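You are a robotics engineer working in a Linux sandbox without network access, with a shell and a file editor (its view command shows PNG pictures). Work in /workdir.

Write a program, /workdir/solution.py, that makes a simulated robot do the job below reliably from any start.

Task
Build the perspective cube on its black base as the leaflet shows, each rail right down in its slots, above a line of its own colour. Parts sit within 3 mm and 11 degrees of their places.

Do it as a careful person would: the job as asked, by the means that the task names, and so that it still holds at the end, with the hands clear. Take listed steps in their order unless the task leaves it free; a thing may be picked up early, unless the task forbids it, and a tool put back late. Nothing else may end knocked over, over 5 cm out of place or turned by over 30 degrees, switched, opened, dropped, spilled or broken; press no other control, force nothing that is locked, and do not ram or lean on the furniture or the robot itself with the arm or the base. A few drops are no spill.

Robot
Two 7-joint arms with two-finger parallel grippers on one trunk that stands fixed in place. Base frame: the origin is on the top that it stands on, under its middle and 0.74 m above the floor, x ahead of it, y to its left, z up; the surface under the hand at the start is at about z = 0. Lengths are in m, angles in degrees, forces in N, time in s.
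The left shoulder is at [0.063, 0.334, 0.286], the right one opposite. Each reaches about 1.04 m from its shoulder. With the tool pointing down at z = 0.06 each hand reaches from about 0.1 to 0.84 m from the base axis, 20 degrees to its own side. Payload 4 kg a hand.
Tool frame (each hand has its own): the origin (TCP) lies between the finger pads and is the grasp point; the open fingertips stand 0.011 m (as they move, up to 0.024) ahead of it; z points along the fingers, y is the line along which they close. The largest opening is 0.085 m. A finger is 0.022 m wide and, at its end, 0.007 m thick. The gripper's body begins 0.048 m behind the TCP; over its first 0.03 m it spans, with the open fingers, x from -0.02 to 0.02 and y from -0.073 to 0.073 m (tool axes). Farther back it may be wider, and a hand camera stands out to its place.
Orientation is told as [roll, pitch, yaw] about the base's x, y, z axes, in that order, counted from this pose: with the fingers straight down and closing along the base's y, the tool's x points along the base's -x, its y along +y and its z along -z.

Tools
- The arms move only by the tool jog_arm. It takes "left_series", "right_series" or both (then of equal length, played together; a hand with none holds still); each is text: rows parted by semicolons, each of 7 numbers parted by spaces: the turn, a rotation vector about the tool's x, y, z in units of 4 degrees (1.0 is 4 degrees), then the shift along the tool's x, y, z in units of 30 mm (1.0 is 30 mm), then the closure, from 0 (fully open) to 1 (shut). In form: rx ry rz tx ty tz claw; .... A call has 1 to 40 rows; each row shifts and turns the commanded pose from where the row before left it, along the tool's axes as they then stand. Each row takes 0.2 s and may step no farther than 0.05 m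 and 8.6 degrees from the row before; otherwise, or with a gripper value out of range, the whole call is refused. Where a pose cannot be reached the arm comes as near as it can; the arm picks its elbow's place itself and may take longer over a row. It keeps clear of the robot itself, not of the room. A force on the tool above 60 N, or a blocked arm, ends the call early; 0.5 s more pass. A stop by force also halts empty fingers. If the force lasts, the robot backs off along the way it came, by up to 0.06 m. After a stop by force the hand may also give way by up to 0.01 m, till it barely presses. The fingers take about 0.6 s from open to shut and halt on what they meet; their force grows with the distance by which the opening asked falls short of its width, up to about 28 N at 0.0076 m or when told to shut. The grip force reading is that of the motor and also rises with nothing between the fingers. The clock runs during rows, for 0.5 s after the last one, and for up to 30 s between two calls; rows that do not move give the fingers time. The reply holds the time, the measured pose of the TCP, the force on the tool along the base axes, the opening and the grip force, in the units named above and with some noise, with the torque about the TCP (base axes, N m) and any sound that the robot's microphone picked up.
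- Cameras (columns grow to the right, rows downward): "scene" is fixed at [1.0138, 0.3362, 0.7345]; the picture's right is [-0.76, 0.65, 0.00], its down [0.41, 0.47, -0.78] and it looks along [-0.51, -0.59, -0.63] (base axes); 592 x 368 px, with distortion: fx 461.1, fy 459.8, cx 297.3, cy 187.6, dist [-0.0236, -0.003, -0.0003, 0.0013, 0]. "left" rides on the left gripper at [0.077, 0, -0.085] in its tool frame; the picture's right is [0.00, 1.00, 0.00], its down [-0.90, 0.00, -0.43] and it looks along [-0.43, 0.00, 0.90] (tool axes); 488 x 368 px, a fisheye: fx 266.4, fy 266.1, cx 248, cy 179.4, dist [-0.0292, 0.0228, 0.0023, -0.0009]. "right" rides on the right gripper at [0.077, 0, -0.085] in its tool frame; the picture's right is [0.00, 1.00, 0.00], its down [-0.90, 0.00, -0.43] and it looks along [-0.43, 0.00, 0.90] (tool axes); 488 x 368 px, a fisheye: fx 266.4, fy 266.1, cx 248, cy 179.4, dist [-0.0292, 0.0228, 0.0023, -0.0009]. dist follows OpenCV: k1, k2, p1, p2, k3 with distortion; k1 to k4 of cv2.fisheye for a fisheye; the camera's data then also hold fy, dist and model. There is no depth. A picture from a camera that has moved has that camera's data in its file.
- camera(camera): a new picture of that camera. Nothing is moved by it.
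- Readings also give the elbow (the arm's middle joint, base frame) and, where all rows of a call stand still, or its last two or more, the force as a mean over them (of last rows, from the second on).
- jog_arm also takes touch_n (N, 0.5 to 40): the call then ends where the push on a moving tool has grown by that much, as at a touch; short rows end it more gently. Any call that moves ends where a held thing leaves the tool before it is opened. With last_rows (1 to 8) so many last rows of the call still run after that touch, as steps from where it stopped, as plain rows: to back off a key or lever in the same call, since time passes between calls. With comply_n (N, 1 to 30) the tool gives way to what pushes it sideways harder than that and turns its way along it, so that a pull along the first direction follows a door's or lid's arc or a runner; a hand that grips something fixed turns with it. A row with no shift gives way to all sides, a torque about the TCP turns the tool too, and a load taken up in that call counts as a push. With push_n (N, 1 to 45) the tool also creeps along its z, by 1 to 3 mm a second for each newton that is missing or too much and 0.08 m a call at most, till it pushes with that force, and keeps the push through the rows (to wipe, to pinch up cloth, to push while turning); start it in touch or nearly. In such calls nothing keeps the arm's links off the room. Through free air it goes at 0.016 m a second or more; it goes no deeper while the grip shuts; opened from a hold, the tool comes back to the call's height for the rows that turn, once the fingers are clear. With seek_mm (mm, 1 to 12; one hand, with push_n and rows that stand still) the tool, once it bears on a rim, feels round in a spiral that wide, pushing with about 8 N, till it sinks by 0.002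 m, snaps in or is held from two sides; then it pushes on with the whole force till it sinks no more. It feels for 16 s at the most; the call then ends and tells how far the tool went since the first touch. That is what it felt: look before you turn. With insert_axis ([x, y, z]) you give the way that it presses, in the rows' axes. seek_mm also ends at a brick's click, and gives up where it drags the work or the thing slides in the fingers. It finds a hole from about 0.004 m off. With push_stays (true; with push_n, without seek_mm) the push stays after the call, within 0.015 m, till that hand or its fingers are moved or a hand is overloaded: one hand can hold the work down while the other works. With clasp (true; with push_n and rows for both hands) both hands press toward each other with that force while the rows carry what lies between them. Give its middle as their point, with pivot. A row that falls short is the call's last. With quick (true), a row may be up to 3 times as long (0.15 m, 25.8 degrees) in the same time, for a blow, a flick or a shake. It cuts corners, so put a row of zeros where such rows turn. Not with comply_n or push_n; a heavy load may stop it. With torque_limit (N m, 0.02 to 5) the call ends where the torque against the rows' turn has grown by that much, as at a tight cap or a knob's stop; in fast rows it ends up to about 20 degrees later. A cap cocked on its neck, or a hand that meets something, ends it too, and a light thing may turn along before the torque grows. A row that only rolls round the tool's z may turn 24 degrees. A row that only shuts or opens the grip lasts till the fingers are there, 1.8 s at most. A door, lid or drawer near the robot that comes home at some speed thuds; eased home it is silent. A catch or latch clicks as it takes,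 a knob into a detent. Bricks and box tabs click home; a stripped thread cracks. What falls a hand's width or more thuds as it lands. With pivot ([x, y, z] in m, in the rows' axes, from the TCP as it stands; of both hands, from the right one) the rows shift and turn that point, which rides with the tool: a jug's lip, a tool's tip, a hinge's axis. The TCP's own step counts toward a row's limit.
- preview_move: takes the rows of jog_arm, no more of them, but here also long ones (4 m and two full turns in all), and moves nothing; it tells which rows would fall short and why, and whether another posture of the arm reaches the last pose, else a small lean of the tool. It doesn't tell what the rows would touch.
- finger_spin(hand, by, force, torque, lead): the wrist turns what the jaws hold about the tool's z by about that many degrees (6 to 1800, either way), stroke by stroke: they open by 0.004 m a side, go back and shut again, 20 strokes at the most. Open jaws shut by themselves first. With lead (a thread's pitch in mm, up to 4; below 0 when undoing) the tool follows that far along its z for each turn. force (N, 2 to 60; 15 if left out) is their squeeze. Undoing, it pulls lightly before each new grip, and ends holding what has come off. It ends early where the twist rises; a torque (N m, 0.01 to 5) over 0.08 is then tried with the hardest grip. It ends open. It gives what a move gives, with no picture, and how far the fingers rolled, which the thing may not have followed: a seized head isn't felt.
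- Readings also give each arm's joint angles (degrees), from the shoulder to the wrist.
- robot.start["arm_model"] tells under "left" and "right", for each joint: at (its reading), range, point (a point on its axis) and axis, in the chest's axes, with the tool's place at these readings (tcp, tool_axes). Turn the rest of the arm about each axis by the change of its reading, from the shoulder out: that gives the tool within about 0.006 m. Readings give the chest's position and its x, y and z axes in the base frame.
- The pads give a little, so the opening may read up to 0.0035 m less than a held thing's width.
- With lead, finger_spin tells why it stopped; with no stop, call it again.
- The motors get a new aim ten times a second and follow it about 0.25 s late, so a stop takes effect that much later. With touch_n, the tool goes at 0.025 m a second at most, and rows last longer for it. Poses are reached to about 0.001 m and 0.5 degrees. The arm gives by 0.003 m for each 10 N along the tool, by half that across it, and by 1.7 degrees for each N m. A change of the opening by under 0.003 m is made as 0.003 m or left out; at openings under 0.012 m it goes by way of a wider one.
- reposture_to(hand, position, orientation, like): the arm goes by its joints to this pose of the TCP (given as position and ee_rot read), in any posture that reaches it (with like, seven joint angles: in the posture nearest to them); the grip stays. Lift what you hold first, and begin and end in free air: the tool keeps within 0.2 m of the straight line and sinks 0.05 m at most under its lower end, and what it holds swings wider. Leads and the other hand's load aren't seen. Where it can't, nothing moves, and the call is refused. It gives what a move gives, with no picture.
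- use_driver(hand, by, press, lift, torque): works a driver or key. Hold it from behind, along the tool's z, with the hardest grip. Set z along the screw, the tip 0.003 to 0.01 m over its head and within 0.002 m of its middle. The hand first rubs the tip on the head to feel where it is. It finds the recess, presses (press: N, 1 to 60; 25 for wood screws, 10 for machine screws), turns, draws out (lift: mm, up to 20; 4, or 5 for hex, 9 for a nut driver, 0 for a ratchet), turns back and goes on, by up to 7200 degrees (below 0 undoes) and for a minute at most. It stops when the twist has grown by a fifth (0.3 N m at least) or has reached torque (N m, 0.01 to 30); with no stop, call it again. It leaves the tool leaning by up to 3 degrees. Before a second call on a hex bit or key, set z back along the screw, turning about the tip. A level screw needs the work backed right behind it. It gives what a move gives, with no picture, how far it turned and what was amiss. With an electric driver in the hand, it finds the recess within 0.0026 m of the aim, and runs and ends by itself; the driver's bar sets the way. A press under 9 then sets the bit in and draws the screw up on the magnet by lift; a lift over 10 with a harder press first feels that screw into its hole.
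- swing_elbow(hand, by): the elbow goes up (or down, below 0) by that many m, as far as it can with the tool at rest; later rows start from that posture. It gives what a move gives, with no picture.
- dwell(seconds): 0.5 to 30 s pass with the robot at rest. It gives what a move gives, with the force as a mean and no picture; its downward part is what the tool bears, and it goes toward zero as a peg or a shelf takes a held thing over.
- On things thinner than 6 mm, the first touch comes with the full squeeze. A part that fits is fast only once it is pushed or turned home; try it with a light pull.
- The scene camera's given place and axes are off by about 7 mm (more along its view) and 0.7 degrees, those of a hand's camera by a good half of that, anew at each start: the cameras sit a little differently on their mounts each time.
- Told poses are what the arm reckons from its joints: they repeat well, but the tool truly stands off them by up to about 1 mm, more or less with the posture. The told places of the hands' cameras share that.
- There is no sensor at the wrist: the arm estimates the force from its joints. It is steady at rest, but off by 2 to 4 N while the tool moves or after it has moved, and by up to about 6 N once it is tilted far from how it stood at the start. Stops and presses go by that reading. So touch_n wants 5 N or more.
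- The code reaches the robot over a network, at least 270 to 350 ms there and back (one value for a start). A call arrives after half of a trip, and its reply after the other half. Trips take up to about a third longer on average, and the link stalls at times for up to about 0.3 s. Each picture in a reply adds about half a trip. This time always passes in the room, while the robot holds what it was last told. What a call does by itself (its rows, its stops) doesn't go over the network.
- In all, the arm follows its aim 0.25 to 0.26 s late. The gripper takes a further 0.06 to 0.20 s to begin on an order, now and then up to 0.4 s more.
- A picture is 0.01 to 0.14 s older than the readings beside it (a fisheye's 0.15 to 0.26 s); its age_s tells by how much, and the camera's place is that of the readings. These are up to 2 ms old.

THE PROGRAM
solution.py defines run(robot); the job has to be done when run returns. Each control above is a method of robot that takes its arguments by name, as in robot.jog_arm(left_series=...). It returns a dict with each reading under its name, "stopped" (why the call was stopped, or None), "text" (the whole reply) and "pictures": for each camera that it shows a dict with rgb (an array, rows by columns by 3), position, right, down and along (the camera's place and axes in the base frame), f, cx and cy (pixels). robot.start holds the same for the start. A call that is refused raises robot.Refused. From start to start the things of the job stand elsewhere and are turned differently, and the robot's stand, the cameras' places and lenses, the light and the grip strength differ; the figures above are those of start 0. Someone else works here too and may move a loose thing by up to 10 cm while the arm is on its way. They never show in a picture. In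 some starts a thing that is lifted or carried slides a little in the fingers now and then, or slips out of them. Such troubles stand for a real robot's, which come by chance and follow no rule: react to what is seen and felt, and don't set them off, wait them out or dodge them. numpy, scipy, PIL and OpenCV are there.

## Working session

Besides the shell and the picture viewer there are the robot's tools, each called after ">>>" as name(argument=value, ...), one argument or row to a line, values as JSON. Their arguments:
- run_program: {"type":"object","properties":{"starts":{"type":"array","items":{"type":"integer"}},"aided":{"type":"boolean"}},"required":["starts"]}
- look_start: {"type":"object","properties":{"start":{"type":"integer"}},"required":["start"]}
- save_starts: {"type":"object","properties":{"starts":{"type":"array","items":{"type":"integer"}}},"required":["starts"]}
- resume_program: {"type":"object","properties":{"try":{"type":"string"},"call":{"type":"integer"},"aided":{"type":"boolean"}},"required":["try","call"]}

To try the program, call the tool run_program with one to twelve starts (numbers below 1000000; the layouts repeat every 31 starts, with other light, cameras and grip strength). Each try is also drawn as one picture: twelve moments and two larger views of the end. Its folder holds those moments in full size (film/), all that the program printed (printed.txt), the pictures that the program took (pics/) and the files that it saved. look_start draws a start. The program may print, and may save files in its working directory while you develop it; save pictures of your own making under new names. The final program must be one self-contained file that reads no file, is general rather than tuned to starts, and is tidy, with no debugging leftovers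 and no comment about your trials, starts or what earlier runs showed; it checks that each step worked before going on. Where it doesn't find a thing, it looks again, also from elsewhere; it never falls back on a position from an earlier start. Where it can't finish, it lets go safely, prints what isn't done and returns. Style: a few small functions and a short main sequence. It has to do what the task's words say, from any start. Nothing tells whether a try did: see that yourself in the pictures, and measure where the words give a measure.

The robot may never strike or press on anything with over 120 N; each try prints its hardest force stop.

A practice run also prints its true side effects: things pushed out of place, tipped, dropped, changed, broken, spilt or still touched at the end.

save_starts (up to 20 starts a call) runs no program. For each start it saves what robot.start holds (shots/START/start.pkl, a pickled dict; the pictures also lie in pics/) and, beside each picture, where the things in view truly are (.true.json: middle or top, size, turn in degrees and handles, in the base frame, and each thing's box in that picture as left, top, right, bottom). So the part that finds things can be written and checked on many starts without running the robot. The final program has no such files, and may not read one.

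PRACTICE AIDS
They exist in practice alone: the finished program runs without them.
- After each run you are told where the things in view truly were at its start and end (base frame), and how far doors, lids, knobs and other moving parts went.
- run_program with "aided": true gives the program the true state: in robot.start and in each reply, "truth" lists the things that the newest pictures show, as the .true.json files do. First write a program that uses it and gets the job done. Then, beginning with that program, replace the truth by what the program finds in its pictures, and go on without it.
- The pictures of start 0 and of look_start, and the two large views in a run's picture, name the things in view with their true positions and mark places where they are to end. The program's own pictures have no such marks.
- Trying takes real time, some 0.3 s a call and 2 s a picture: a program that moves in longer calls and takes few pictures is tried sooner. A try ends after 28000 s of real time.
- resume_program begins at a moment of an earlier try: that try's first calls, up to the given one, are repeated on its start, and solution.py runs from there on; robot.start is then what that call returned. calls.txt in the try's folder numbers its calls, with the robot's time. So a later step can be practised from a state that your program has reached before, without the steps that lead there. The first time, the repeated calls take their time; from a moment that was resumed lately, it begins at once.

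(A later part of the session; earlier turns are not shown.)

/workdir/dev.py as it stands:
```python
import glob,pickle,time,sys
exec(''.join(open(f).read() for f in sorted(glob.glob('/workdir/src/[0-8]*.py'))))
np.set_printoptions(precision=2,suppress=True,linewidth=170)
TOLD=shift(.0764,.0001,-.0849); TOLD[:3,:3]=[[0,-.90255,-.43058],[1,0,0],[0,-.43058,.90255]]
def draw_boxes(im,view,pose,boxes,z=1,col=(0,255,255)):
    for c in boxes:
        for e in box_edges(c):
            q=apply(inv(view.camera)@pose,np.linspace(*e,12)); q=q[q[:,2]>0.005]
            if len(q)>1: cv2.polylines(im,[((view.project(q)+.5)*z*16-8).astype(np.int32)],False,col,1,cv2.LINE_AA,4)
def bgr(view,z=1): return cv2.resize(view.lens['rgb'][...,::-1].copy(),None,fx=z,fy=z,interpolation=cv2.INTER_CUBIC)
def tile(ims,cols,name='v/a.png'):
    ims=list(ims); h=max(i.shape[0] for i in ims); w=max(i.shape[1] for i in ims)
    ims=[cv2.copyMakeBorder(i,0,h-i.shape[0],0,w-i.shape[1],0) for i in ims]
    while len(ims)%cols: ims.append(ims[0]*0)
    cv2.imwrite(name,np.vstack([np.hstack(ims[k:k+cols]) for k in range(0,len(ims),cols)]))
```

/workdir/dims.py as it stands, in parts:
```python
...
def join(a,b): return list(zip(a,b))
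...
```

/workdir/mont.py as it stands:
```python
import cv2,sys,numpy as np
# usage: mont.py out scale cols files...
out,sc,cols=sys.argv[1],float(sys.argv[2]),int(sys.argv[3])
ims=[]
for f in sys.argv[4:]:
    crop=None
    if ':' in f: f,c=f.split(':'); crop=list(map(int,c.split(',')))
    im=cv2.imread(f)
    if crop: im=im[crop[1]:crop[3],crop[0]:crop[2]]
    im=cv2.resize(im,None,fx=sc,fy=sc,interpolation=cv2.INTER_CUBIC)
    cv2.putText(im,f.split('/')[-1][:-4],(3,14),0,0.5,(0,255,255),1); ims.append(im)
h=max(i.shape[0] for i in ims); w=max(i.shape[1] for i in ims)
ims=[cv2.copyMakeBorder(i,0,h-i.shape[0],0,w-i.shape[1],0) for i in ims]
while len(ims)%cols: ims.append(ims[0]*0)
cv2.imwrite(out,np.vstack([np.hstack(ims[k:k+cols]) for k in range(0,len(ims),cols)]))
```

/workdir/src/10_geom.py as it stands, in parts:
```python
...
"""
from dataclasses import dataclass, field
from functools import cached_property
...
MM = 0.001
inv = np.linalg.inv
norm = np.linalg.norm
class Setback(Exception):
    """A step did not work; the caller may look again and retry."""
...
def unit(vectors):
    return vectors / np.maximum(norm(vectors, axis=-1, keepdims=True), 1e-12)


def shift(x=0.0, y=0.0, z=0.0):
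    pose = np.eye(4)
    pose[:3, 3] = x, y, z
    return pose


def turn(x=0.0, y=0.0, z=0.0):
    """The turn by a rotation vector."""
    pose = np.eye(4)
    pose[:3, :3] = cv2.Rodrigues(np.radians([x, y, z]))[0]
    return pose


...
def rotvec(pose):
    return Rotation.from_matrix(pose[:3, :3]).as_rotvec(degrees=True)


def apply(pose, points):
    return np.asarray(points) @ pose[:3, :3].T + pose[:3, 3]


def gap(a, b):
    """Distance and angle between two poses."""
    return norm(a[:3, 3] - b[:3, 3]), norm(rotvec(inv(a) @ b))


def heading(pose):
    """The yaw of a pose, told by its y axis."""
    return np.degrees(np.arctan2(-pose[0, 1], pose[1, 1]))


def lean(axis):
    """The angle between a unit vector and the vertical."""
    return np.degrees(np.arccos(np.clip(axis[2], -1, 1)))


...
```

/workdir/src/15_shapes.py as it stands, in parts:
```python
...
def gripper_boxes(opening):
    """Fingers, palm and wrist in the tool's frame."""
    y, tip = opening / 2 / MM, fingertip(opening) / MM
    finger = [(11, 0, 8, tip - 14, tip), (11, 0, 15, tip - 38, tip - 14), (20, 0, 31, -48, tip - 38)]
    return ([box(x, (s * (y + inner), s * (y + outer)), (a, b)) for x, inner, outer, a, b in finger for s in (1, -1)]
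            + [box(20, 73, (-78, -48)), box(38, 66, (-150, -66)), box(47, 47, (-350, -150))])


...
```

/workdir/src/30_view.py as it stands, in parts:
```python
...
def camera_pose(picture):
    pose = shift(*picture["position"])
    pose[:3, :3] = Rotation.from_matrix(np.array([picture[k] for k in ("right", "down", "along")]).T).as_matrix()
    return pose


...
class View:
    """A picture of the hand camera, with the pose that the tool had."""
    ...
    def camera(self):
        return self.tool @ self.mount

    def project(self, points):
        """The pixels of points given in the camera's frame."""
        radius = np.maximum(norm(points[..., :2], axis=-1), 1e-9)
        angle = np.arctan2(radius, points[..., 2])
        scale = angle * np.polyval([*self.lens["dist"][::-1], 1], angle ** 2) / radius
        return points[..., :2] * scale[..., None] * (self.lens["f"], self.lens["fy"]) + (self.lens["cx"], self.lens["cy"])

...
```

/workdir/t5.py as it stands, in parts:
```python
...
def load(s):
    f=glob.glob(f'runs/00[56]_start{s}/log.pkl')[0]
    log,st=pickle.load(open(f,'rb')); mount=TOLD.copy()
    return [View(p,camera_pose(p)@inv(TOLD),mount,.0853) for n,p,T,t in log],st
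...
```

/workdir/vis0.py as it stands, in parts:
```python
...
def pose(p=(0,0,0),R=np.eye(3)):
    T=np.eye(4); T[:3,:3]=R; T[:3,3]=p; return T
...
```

```bash
cd /workdir && cat > src/20_hand.py <<'E'


# ---------------------------------------------------------------- the arm

class Hand:
    """One arm. It moves in arcs about its shoulder, so the wrist never winds up."""

    OPEN = 0.0853

    def __init__(self, robot, side):
        self.robot, self.side, self.opening = robot, side, self.OPEN
        model = robot.start["arm_model"][side]
        joints = np.vstack([model["point"][1::2], model["tcp"]]) + robot.start["chest position"]
        self.shoulder, self.links = joints[0], norm(np.diff(joints, axis=0), axis=1)
        self.read(robot.start)

    def read(self, reply):
        self.pose = shift(*reply[self.side + "_position"])
        self.pose[:3, :3] = Rotation.from_euler("xyz", reply[self.side + "_ee_rot"], degrees=True).as_matrix()
        self.pose = self.pose @ DOWN
        self.width, self.stopped = reply[self.side + "_width"], reply["stopped"]
        self.reply = reply  #DBG

    def margin(self, pose):
        """By how many degrees the joints stay inside a safe range at a pose, with the elbow up."""
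        upper, fore, hand = self.links
        reach = apply(pose, (0, 0, -hand)) - self.shoulder
        span, along = norm(reach), unit(reach)
        bend = angle((span ** 2 - upper ** 2 - fore ** 2) / (2 * upper * fore))
        left, rise = unit(np.cross((0, 0, 1), along)), np.radians(angle((span ** 2 + fore ** 2 - upper ** 2) / (2 * span * fore)))
        forearm = np.cos(rise) * along - np.sin(rise) * np.cross(along, left)
        hinge, flex = unit(np.cross(forearm, pose[:3, 2])), angle(forearm @ pose[:3, 2])
        return min(bend - 24, 2 * (142 - bend), flex - 10, 110 - flex, 100 - angle(hinge @ left), angle(hinge @ pose[:3, 1]) - 25)

    def to_polar(self, pose):
        """Bearing and distance from the shoulder, height, wrist turn (0 to 360) and tilt."""
        x, y = pose[:2, 3] - self.shoulder[:2]
        bearing, yaw = np.degrees(np.arctan2(y, x)), heading(pose)
        return np.r_[bearing, np.hypot(x, y), pose[2, 3], (yaw - bearing) % 360, rotvec(turn(z=-yaw) @ pose @ DOWN)]

    def from_polar(self, bearing, distance, height, wrist=180.0, *tilt):
        return (shift(*self.shoulder[:2], height) @ turn(z=bearing) @ shift(distance)
                @ turn(z=wrist) @ turn(*tilt) @ DOWN)

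    def path(self, start, end, pace=1.0):
        """Poses from start to end, one for each row; they slow down toward the end."""
        a, b = self.to_polar(start), self.to_polar(end)
        b[3] += 360 * round((a[3] - b[3]) / 360) * (gap(start, end)[1] < 20)
        coarse = [self.from_polar(*(a + s * (b - a))) for s in np.linspace(0, 1, 9)]
        rows = 8 * max(max(d / 0.045, t / 8) for d, t in map(gap, coarse, coarse[1:])) / pace
        left = [r for r in np.r_[0, 0.12, 0.5 + np.arange(rows)] if r < rows - 0.05 or r == 0]
        return [self.from_polar(*(b + r / max(rows, 1e-6) * (a - b))) for r in left[::-1]]

    def play(self, poses, **options):
        steps, claw = [inv(a) @ b for a, b in zip([self.pose] + poses, poses)], 1 - self.opening / self.OPEN
        rows = [" ".join("%.5f" % v for v in (*rotvec(s) / 4, *s[:3, 3] / 0.03, claw)) for s in steps]
        for first in range(0, len(rows), 40):
            self.read(self.robot.jog_arm(**{self.side + "_series": ";".join(rows[first:first + 40])}, **options))
            if self.stopped:
                break
        note("jog", len(rows), options, "off", apply(inv(poses[-1]), self.pose[:3, 3]) / MM, rotvec(inv(poses[-1]) @ self.pose), "w %.1f" % (self.width / MM), "F", self.reply[self.side + "_contact_force"], "J", np.round(self.reply[self.side + "_joint angles"]).astype(int), self.stopped)  #DBG

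    def move(self, *goals, pace=1.0):
        """Moves through free air, comes to rest and checks that it got there."""
        self.play([p for a, b in zip((self.pose,) + goals, goals) for p in self.path(a, b, pace)] + [goals[-1]] * 2)
        distance, turned = gap(self.pose, goals[-1])
        if distance > 6 * MM or turned > 3:
            raise Setback("the arm did not get there (%s)" % self.stopped)

    def feel(self, goal, force):
        """Moves slowly toward a pose until it meets that force; returns how far it fell short."""
        self.play(self.path(self.pose, goal, pace=0.08), touch_n=force)
        return gap(self.pose, goal)[0]

    def set_opening(self, opening):
        self.opening = opening
        self.play([self.pose] * 3)
E
python3 - <<'E'
s=open('/workdir/src/10_geom.py').read()
a=s.index('def lean(')
s=s[:a]+'''def angle(cosine):
    return np.degrees(np.arccos(np.clip(cosine, -1, 1)))


def level(pose, within=6):
    """The pose set exactly level, if one of its axes is that near to the vertical."""
    axis = pose[:3, np.abs(pose[2, :3]).argmax()]
    axis = axis * np.sign(axis[2])
    if angle(axis[2]) > within:
        return pose
    return shift(*pose[:3, 3]) @ turn(*np.degrees(np.cross(axis, (0, 0, 1)))) @ shift(*-pose[:3, 3]) @ pose


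DOWN = turn(y=180)
'''
s=s.replace('from dataclasses import dataclass, field','from dataclasses import dataclass')
open('/workdir/src/10_geom.py','w').write(s)
s=open('/workdir/src/30_view.py').read()
s=s.replace('''        angle = np.arctan2(radius, points[..., 2])
        scale = angle * np.polyval([*self.lens["dist"][::-1], 1], angle ** 2) / radius''','''        theta = np.arctan2(radius, points[..., 2])
        scale = theta * np.polyval([*self.lens["dist"][::-1], 1], theta ** 2) / radius''')
open('/workdir/src/30_view.py','w').write(s)
E
cat >> dev.py <<'E'
def note(*a): pass
def lean(a): return angle(a[2])
E
cat > t8.py <<'E'
exec(open('dev.py').read())
l4=pickle.load(open('runs/004_start0/log.pkl','rb'))
class R: start=l4[0][1]
h=Hand(R,'right'); print(h.links,h.shoulder)
import inspect
for n,r in l4[1:32:2]:
    h.read(r['reading']); pose=h.pose
    upper, fore, hand = h.links
    reach = apply(pose, (0, 0, -hand)) - h.shoulder
    span, along = norm(reach), unit(reach)
    bend = angle((span ** 2 - upper ** 2 - fore ** 2) / (2 * upper * fore))
    left, rise = unit(np.cross((0, 0, 1), along)), np.radians(angle((span ** 2 + fore ** 2 - upper ** 2) / (2 * span * fore)))
    forearm = np.cos(rise) * along - np.sin(rise) * np.cross(along, left)
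    hinge, flex = unit(np.cross(forearm, pose[:3, 2])), angle(forearm @ pose[:3, 2])
    print(n,np.array([bend,angle(hinge@left),flex,180-angle(hinge@pose[:3,1])]),r['reading']['right_joint angles'][2:],h.margin(pose).round())
# seats
for bx,by in ((.29,-.317),(.29,-.267),(.34,-.317)):
  for name,p,yaws in (('corner--',(bx-.085,by-.085,.068),(0,90,180,270)),('corner-+',(bx-.085,by+.085,.068),(0,90,180,270)),('rail',(bx-.085,by,.068),(90,270)),('toprail',(bx-.085,by,.238),(90,270)),('post',(bx-.085,by-.085,.19),(0,90,180,270))):
    print(bx,by,name,{y:[int(h.margin(shift(*p)@turn(z=y)@turn(y=t)@DOWN)) for t in (-20,0,12,24,36,45,55)] for y in yaws})
E
python3 t8.py
```

```text
[0.42 0.31 0.31] [ 0.06 -0.34  0.29]
cal [105.89   0.23  59.57 100.2 ] [3.1, 106.3, -0.6, 59.4, -98.3] 50.0
cal [116.55  18.71  51.81  86.32] [-3.4, 117.0, 19.3, 51.7, -86.1] 42.0
cal [123.32  16.38  43.97  60.67] [-53.8, 122.2, -6.6, 42.6, 51.9] 34.0
cal [106.22   0.16  59.45 123.89] [-67.3, 105.1, 28.8, 66.1, 94.8] 31.0
cal [98.38  7.89 64.2  23.26] [-28.9, 98.1, 23.2, 67.7, 8.7] 46.0
cal [102.58  12.15  59.94  38.32] [-13.0, 102.5, -5.3, 59.0, -44.3] 50.0
cal [111.46   0.17  43.02 147.94] [14.7, 112.3, -9.0, 43.3, -137.9] 7.0
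survey [114.62   1.95  54.87   8.19] [-28.2, 114.1, 0.9, 54.8, -5.7] 45.0
survey [76.29 10.8  69.81 59.51] [-40.9, 76.4, 33.1, 75.5, -75.7] 40.0
post [91.4   0.82 87.67  2.53] [-20.9, 90.3, 5.3, 88.1, -9.3] 22.0
post [111.64   0.22  65.9   52.27] [-17.4, 110.9, 1.4, 65.9, -52.5] 44.0
rail [106.07   0.25  41.89  22.61] [-18.5, 105.4, 15.3, 43.2, 9.5] 32.0
rail [ 98.5    0.04  45.56 121.94] [117.6, 99.8, -86.8, 117.4, -175.4] 33.0
block [ 96.67   0.04  46.52 123.6 ] [117.6, 97.9, -87.9, 117.6, -175.3] 31.0
block [ 99.45   4.78  43.39 117.84] [120.8, 100.8, -88.4, 117.0, -175.4] 33.0
claw [ 15.16  17.31 110.81 135.66] [49.2, 12.9, -62.8, 116.6, -131.2] -9.0
0.29 -0.317 corner-- {0: [-72, -27, -15, -19, -21, -21, -22], 90: [-8, -27, -34, -33, -26, -17, -9], 180: [4, -27, -53, -76, -76, -76, -50], 270: [-34, -27, -16, -14, -18, -20, -22]}
0.29 -0.317 corner-+ {0: [-50, -21, -10, -16, -18, -20, -20], 90: [-36, -21, -7, -12, -17, -18, -20], 180: [8, -21, -39, -56, -63, -54, -40], 270: [2, -21, -32, -37, -34, -27, -17]}
0.29 -0.317 rail {90: [-27, -32, -26, -18, -23, -24, -23], 270: [-20, -32, -31, -24, -20, -19, -19]}
0.29 -0.317 toprail {90: [13, 14, 16, 12, 0, -5, -10], 270: [18, 14, 13, 13, 4, -3, -9]}
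0.29 -0.317 post {0: [-18, 0, -9, -14, -17, -18, -19], 90: [14, 2, -2, -5, -6, -7, -15], 180: [24, 2, -10, -22, -33, -39, -42], 270: [-4, 2, 9, 2, -6, -10, -14]}
0.29 -0.267 corner-- {0: [-76, -32, -22, -23, -24, -24, -24], 90: [-20, -32, -31, -24, -21, -19, -19], 180: [1, -32, -74, -76, -76, -76, -65], 270: [-27, -32, -26, -18, -23, -24, -23]}
0.29 -0.267 corner-+ {0: [-32, -10, -3, -11, -15, -17, -18], 90: [-33, -10, -4, -11, -15, -17, -18], 180: [16, -10, -24, -34, -37, -34, -25], 270: [17, -10, -25, -37, -41, -38, -29]}
0.29 -0.267 rail {90: [-34, -27, -16, -14, -18, -20, -22], 270: [-7, -27, -34, -33, -26, -18, -8]}
0.29 -0.267 toprail {90: [9, 17, 18, 5, -2, -7, -11], 270: [26, 17, 12, 8, 5, 1, -8]}
0.29 -0.267 post {0: [-22, -18, -21, -22, -23, -23, -23], 90: [4, 0, 0, 0, -1, -8, -14], 180: [21, 0, -13, -26, -38, -45, -49], 270: [0, 0, 2, 6, -3, -9, -14]}
0.34 -0.317 corner-- {0: [-56, -12, -16, -19, -20, -21, -21], 90: [4, -12, -16, -16, -22, -18, -15], 180: [21, -12, -46, -60, -76, -76, -76], 270: [-17, -12, -3, -7, -14, -17, -19]}
0.34 -0.317 corner-+ {0: [-40, -7, -11, -15, -18, -19, -19], 90: [-18, -7, 4, -7, -12, -15, -17], 180: [24, -7, -26, -46, -68, -76, -55], 270: [13, -7, -15, -19, -16, -11, -8]}
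0.34 -0.317 rail {90: [-12, -15, -11, -9, -17, -20, -23], 270: [-5, -15, -15, -12, -21, -24, -23]}
0.34 -0.317 toprail {90: [23, 24, 26, 18, 6, 0, -5], 270: [27, 24, 23, 23, 10, 2, -4]}
0.34 -0.317 post {0: [-12, -6, -12, -16, -18, -19, -19], 90: [24, 13, 9, 6, 5, -2, -11], 180: [38, 13, -1, -18, -34, -46, -58], 270: [7, 13, 19, 8, 0, -5, -10]}
```

```bash
cd /workdir && ls runs/006_start3/film runs/004_start0/film | head -40; python3 mont.py v/a.png 1 4 $(ls runs/006_start3/film/*.png | head -12)
```

```text
runs/004_start0/film:
00_0s.png
01_14s.png
02_30s.png
03_41s.png
04_52s.png
05_64s.png
06_80s.png
07_94s.png
08_109s.png
09_122s.png
10_151s.png
11_167s.png

runs/006_start3/film:
00_0s.png
01_6s.png
02_13s.png
03_18s.png
04_23s.png
05_28s.png
06_28s.png
07_34s.png
08_39s.png
09_45s.png
10_51s.png
11_52s.png
```

View /workdir/v/a.png

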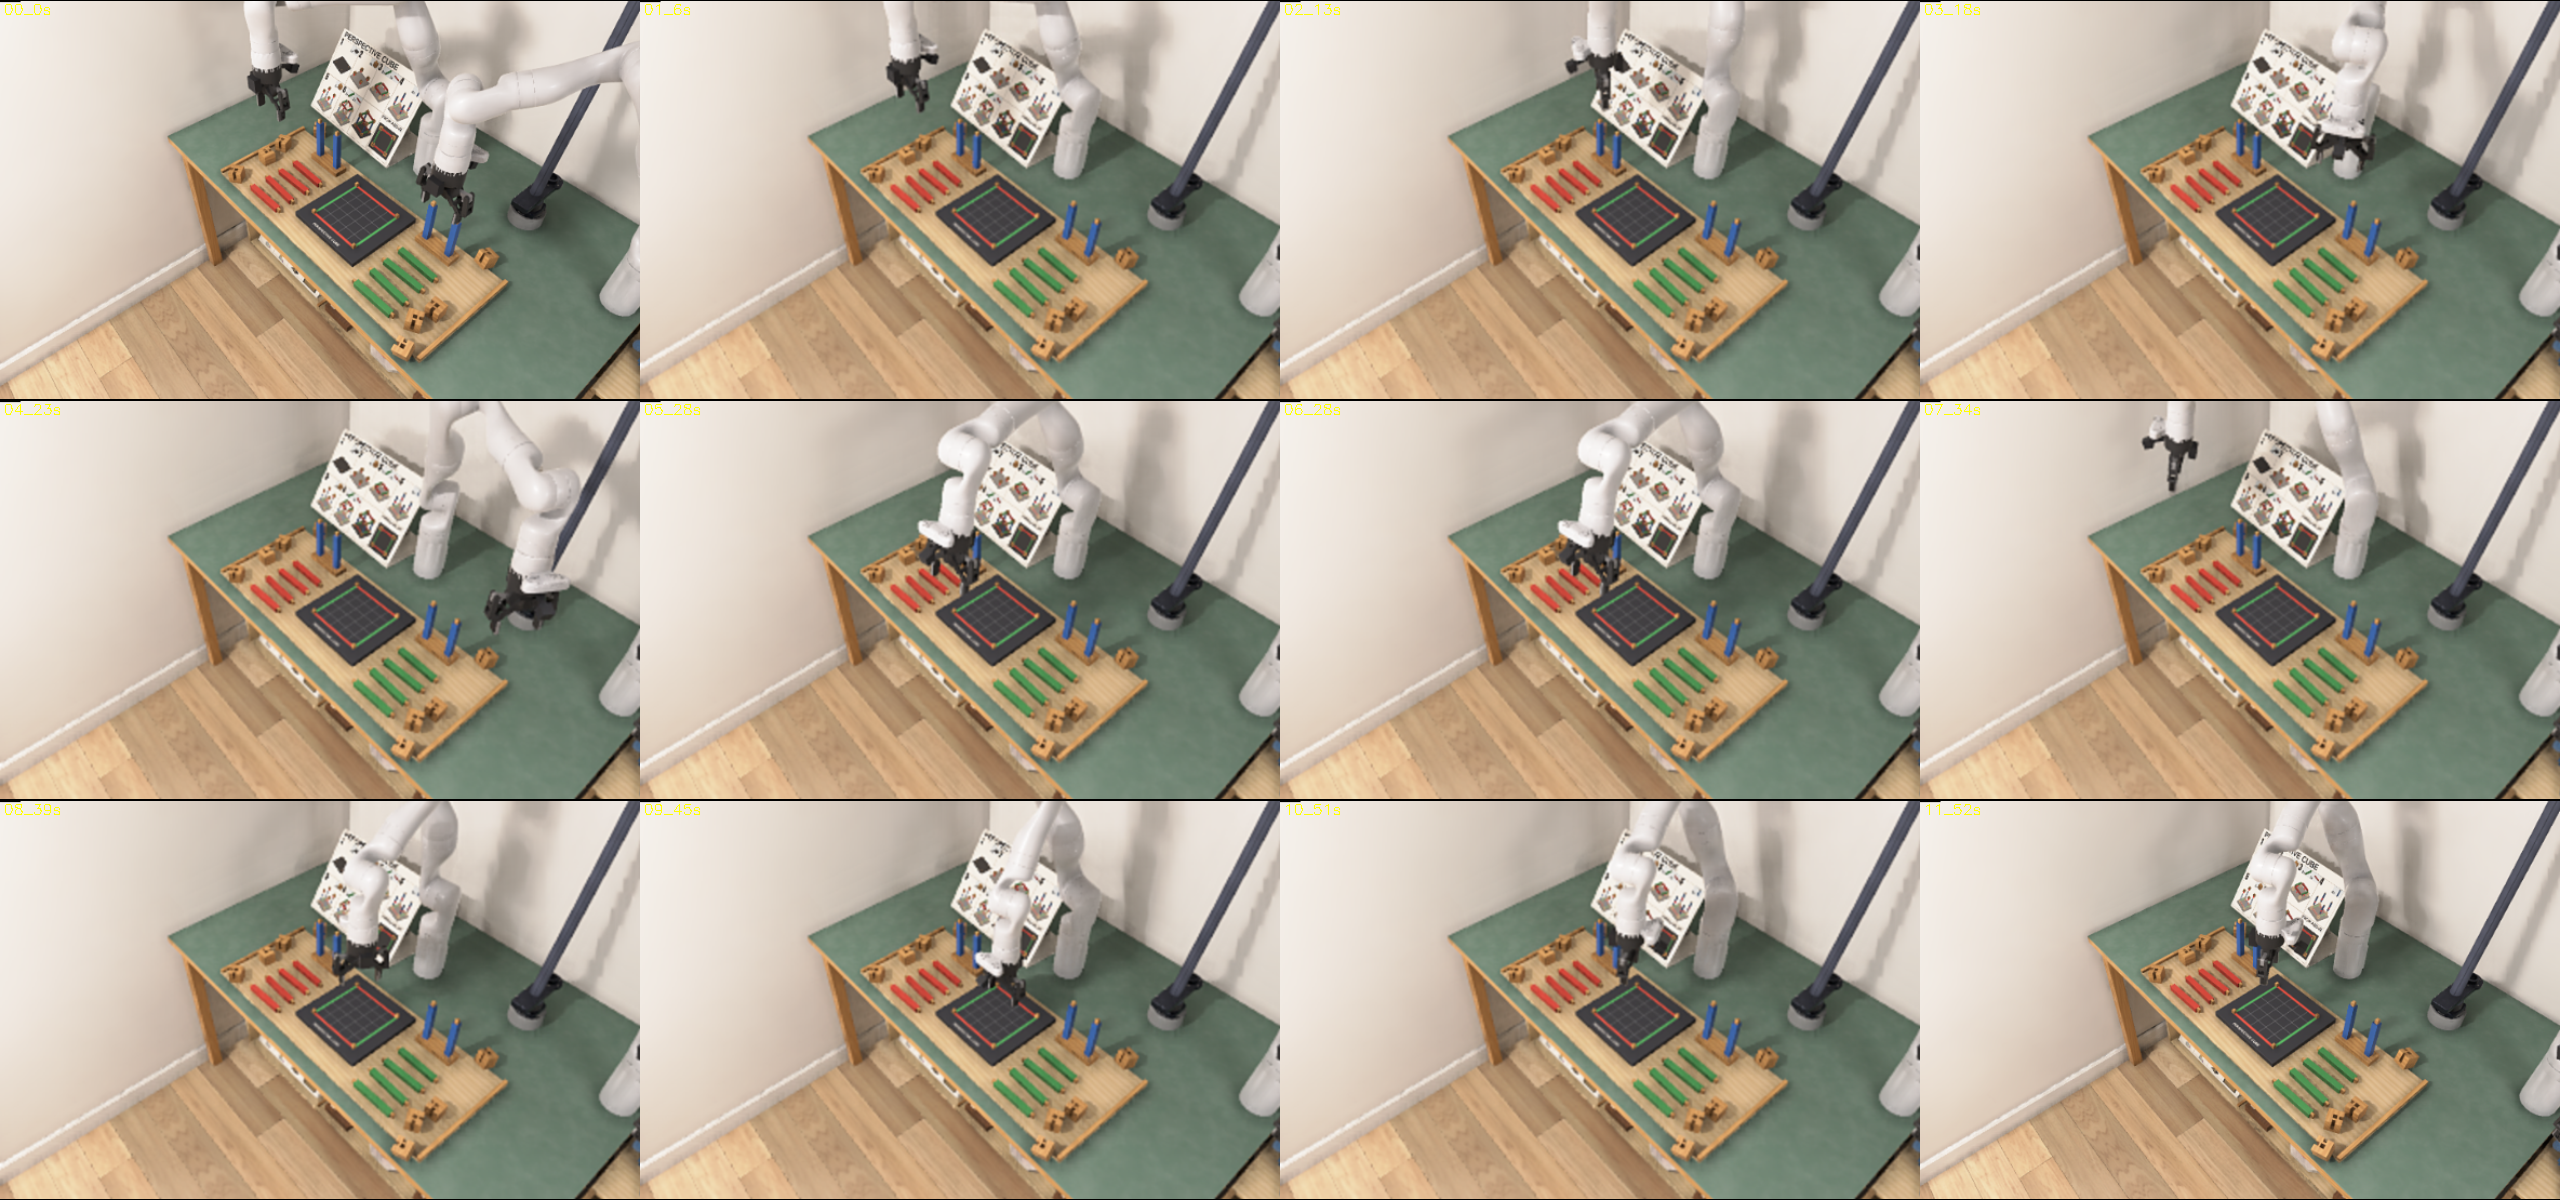

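```bash
cd /workdir && cat src/10_geom.py src/20_hand.py > solution.py && cat >> solution.py <<'E'

import pickle
def note(*a): print(*a)
np.set_printoptions(precision=2,suppress=True,linewidth=170)
def run(robot):
    h=Hand(robot,'right'); l=Hand(robot,'left'); log=[]
    def snap(n,c):
        r=robot.camera(camera=c); log.append((n,r['pictures'][c],h.pose.copy()))
    l.move(l.from_polar(15,0.36,0.4,60))
    h.move(shift(z=0.33-h.pose[2,3])@h.pose)
    l.move(shift(0.45,0.16,0.40)@turn(z=90)@turn(y=50)@DOWN)
    for yaw in (180,270,135):
        h.move(shift(0.45,-0.10,0.33)@turn(z=yaw)@DOWN); snap(yaw,'left')
    pickle.dump(log,open('log.pkl','wb'))
    # near rail reach
    h.move(shift(0.36,-0.3,0.3)@turn(z=180)@DOWN)
    for pitch in (-30,-36,-42):
        T=shift(.205,-.317,.048)@turn(z=270)@turn(y=pitch)@DOWN@shift(z=-.024)
        h.move(shift(0.08,0,.15)@T)
        try: h.move(shift(z=.06)@T)
        except Setback as e: print(e)
        print(pitch,h.margin(shift(z=.06)@T),h.margin(T))
        print(robot.preview_move(right_series=" ".join("%.5f" % v for v in (0,0,0,*(inv(h.pose)@T)[:3,3]/.03,0)))['text'])
E
```

```text
(no output)
```

>>> run_program(
  starts=[3],
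  aided=true,
)

```text
start 3: the program ran to its end; ended at 45 s after 19 calls; force stops 0; side effects: none; picture: runs/007_start3/film.png
truly, at the start (base frame, m): corner block middle [0.556, -0.685, 0.029], turned -53.0 degrees; corner block middle [0.435, -0.691, 0.029], turned 176.0 degrees; corner block middle [0.356, -0.708, 0.029], turned -67.0 degrees; corner block middle [0.211, -0.69, 0.02], turned -47.0 degrees; corner block middle [0.592, 0.069, 0.026], turned -163.0 degrees; corner block middle [0.455, 0.048, 0.029], turned -86.0 degrees; corner block middle [0.519, 0.035, 0.029], turned 29.0 degrees; corner block middle [0.228, 0.029, 0.026], turned -102.0 degrees; red rail middle [0.545, -0.552, 0.018], turned -89.0 degrees; red rail middle [0.49, -0.552, 0.018], turned -92.0 degrees; red rail middle [0.435, -0.552, 0.018], turned -88.0 degrees; red rail middle [0.38, -0.552, 0.018], turned -91.0 degrees; green rail middle [0.545, -0.082, 0.018], turned -89.0 degrees; green rail middle [0.49, -0.082, 0.018], turned -92.0 degrees; green rail middle [0.435, -0.082, 0.018], turned -88.0 degrees; green rail middle [0.38, -0.082, 0.018], turned -91.0 degrees
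truly, at the end (base frame, m): corner block middle [0.556, -0.685, 0.029], turned -53.0 degrees; corner block middle [0.435, -0.691, 0.029], turned 176.0 degrees; corner block middle [0.356, -0.708, 0.029], turned -67.0 degrees; corner block middle [0.211, -0.69, 0.02], turned -47.0 degrees; corner block middle [0.592, 0.069, 0.026], turned -163.0 degrees; corner block middle [0.455, 0.048, 0.029], turned -86.0 degrees; corner block middle [0.519, 0.035, 0.029], turned 29.0 degrees; corner block middle [0.228, 0.029, 0.026], turned -102.0 degrees; red rail middle [0.545, -0.552, 0.018], turned -89.0 degrees; red rail middle [0.49, -0.552, 0.018], turned -92.0 degrees; red rail middle [0.435, -0.552, 0.018], turned -88.0 degrees; red rail middle [0.38, -0.552, 0.018], turned -91.0 degrees; green rail middle [0.545, -0.082, 0.018], turned -89.0 degrees; green rail middle [0.49, -0.082, 0.018], turned -92.0 degrees; green rail middle [0.435, -0.082, 0.018], turned -88.0 degrees; green rail middle [0.38, -0.082, 0.018], turned -91.0 degrees
jog 17 {} off [0.16 0.3  0.5 ] [-0.2  0.  -0. ] w 85.1 F [1.5, 0.5, -2.9] J [ 12   7  33  83  -4  91 125] None
jog 5 {} off [-0.4  0.1  0.2] [0. 0. 0.] w 85.1 F [0.1, 0.8, -0.3] J [ -14   25   31   72  -13   86 -137] None
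jog 10 {} off [ 0.6   0.1  -0.37] [0.07 0.3  0.19] w 85.1 F [1.3, 4.6, -0.1] J [ 14  14  30  96 -54  92 115] None
jog 26 {} off [0.2 0.1 0.1] [ 0.  -0.1  0.1] w 85.1 F [-0.8, 0.1, 0.1] J [ 20  21 -15  78   5  83 -35] None
jog 15 {} off [-0.2  0.3 -0.2] [-0.2 -0.   0.1] w 85.1 F [-1.5, 0.0, 0.0] J [  8  23 -34  77  13  83  48] None
jog 21 {} off [ 0.14 -0.14  0.5 ] [-0.1  0.  -0.1] w 85.1 F [0.3, 0.2, 0.9] J [ 26  20  -6  78   2  82 -77] None
jog 10 {} off [ 0.5  0.1 -0.1] [ 0.1 -0.1  0.2] w 85.1 F [0.4, 0.0, 0.7] J [ -1   1  -6 107   0  72  -6] None
jog 16 {} off [-0.83 -0.2   1.16] [-0.3   0.   -0.17] w 85.1 F [1.1, -0.4, -3.1] J [ 18   9 -24 125  28  70  34] None
jog 7 {} off [ 0.21 -0.4  -0.83] [-0.   -0.1  -0.17] w 85.1 F [0.6, 0.1, -0.9] J [ 29  19 -27 142  31  53   8] None
-30 0.30543553547693136 -6.783557693213822
every row is in reach
jog 7 {} off [ 0.11  0.3  -0.18] [0.12 0.2  0.16] w 85.1 F [-0.4, -1.6, -1.7] J [ 22  14 -24 123  30  75  26] None
jog 7 {} off [-0.61  0.5   0.71] [ 0.1 -0.2  0. ] w 85.1 F [-0.8, 0.8, -0.2] J [ 34  25 -26 139  33  57   1] None
-36 5.633393781384598 0.5822096535947026
every row is in reach
jog 7 {} off [-0.35 -1.2  -0.45] [-0.07  0.2  -0.07] w 85.1 F [-0.6, 1.2, -3.7] J [ 27  19 -24 122  32  79  20] None
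jog 7 {} off [0.19 0.2  0.15] [-0.07 -0.   -0.07] w 85.1 F [2.3, 1.0, -1.2] J [ 39  30 -26 136  33  62  -4] None
-42 11.301261482036523 8.25226902595
every row is in reach
```

```bash
cd /workdir && cat > t9.py <<'E'
exec(open('dev.py').read())
ims=[]
for n,p,T in pickle.load(open('runs/007_start3/log.pkl','rb')):
    v=View(p,camera_pose(p)@inv(TOLD),TOLD,.085); im=bgr(v,3); draw_boxes(im,v,T,gripper_boxes(.085)[6:]+[CAMERA_BOX],3); ims.append(im[0:650,400:1050])
tile(ims,3)
E
python3 t9.py
```

```text
(no output)
```

View /workdir/v/a.png

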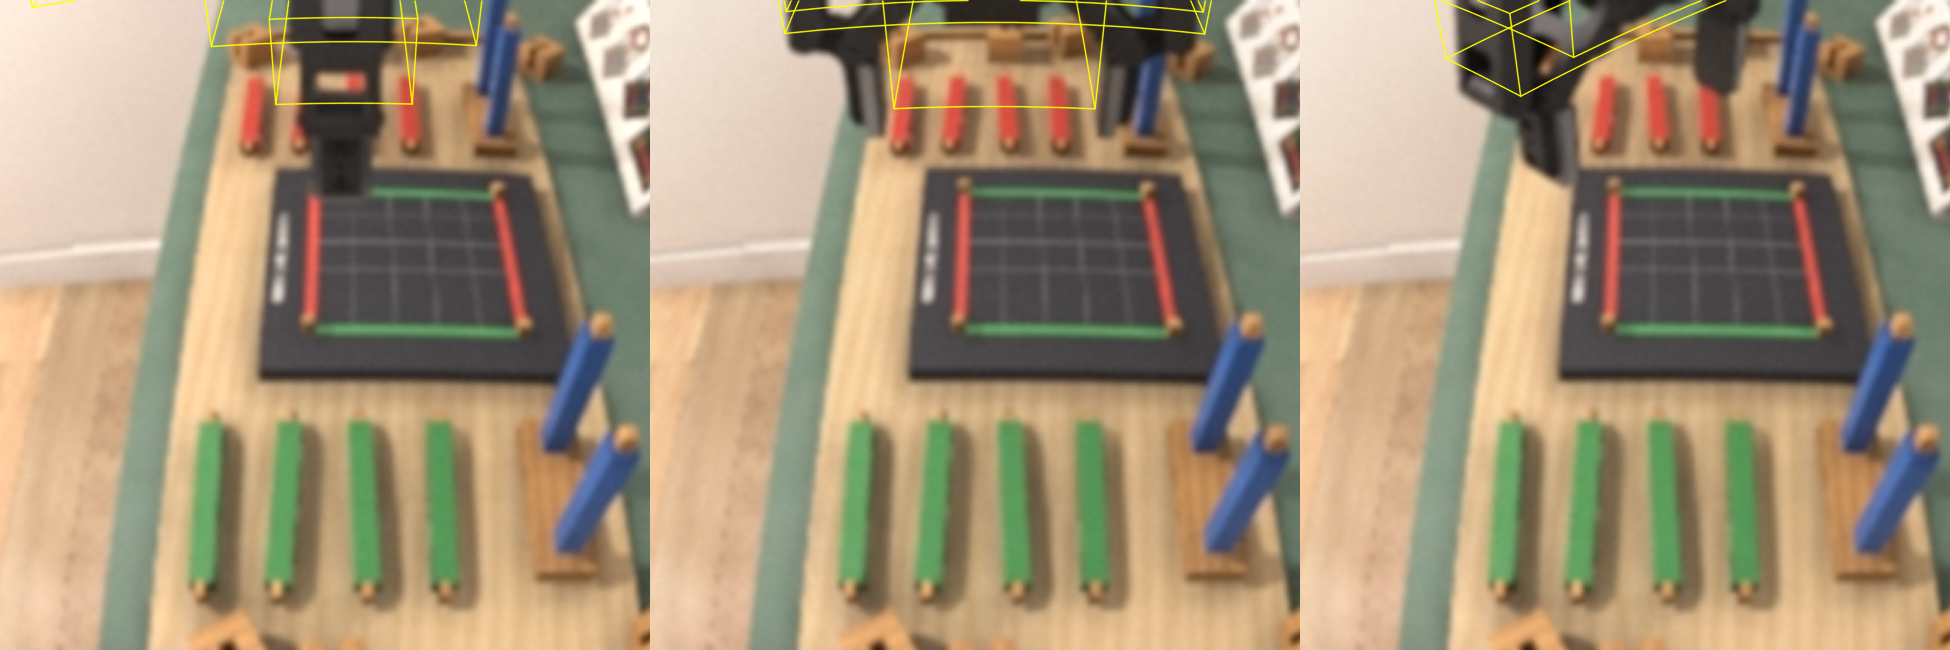

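```bash
cd /workdir && python3 - <<'E'
s=open('solution.py').read()
s=s[:s.index('    # near rail reach')]
s=s.replace("shift(0.45,0.16,0.40)@turn(z=90)@turn(y=50)","shift(0.45,0.02,0.30)@turn(z=90)@turn(y=70)").replace("shift(0.45,-0.10,0.33)","shift(0.45,-0.2,0.15)").replace("    l.move(shift(0.45,0.02","    h.move(shift(0.45,-0.3,0.3)@turn(z=180)@DOWN)\n    l.move(shift(0.45,0.02")
open('solution.py','w').write(s)
E
```

```text
(no output)
```

>>> run_program(
  starts=[3],
  aided=true,
)

```text
start 3: the program ran to its end; ended at 29 s after 10 calls; force stops 0; side effects: none; picture: runs/008_start3/film.png
truly, at the start (base frame, m): corner block middle [0.556, -0.685, 0.029], turned -53.0 degrees; corner block middle [0.435, -0.691, 0.029], turned 176.0 degrees; corner block middle [0.356, -0.708, 0.029], turned -67.0 degrees; corner block middle [0.211, -0.69, 0.02], turned -47.0 degrees; corner block middle [0.592, 0.069, 0.026], turned -163.0 degrees; corner block middle [0.455, 0.048, 0.029], turned -86.0 degrees; corner block middle [0.519, 0.035, 0.029], turned 29.0 degrees; corner block middle [0.228, 0.029, 0.026], turned -102.0 degrees; red rail middle [0.545, -0.552, 0.018], turned -89.0 degrees; red rail middle [0.49, -0.552, 0.018], turned -92.0 degrees; red rail middle [0.435, -0.552, 0.018], turned -88.0 degrees; red rail middle [0.38, -0.552, 0.018], turned -91.0 degrees; green rail middle [0.545, -0.082, 0.018], turned -89.0 degrees; green rail middle [0.49, -0.082, 0.018], turned -92.0 degrees; green rail middle [0.435, -0.082, 0.018], turned -88.0 degrees; green rail middle [0.38, -0.082, 0.018], turned -91.0 degrees
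truly, at the end (base frame, m): corner block middle [0.556, -0.685, 0.029], turned -53.0 degrees; corner block middle [0.435, -0.691, 0.029], turned 176.0 degrees; corner block middle [0.356, -0.708, 0.029], turned -67.0 degrees; corner block middle [0.211, -0.69, 0.02], turned -47.0 degrees; corner block middle [0.592, 0.069, 0.026], turned -163.0 degrees; corner block middle [0.455, 0.048, 0.029], turned -86.0 degrees; corner block middle [0.519, 0.035, 0.029], turned 29.0 degrees; corner block middle [0.228, 0.029, 0.026], turned -102.0 degrees; red rail middle [0.545, -0.552, 0.018], turned -89.0 degrees; red rail middle [0.49, -0.552, 0.018], turned -92.0 degrees; red rail middle [0.435, -0.552, 0.018], turned -88.0 degrees; red rail middle [0.38, -0.552, 0.018], turned -91.0 degrees; green rail middle [0.545, -0.082, 0.018], turned -89.0 degrees; green rail middle [0.49, -0.082, 0.018], turned -92.0 degrees; green rail middle [0.435, -0.082, 0.018], turned -88.0 degrees; green rail middle [0.38, -0.082, 0.018], turned -91.0 degrees
jog 17 {} off [0.16 0.3  0.5 ] [-0.2  0.  -0. ] w 85.1 F [1.5, 0.5, -2.9] J [ 12   7  33  83  -4  91 125] None
jog 5 {} off [ 0.3  0.2 -0.1] [0.  0.  0.1] w 85.1 F [0.3, 0.5, -0.6] J [ -14   25   31   72  -13   86 -137] None
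jog 26 {} off [-0.4  0.6 -0.7] [-0.1  0.1  0.2] w 85.1 F [0.3, -2.0, 0.1] J [-2 12 -8 94  2 74 -6] None
jog 15 {} off [ 0.41 -0.6  -0.04] [ 0.19 -0.1  -0.07] w 85.1 F [1.9, 5.8, 0.2] J [ 15  29  16 115 -83  80 142] None
jog 8 {} off [-0.8 -0.4  0.4] [ 0.1 -0.  -0.2] w 85.1 F [-0.5, 1.0, 1.4] J [ 11  25 -10 107   6  48 -24] None
jog 15 {} off [-0.6  0.4 -0.1] [-0.1 -0.1  0.2] w 85.1 F [0.3, -0.6, -0.3] J [ -6  29 -35 106  21  51  51] None
jog 21 {} off [ 0.35 -0.92  0.4 ] [ 0.1 -0.2 -0.2] w 85.1 F [-0.6, 0.8, 1.0] J [ 19  25   1 107  -1  48 -62] None
```

```bash
cd /workdir && sed -i 's/007_/008_/; s/im\[0:650,400:1050\]/im[0:800,400:1050]/' t9.py && python3 t9.py
```

```text
(no output)
```

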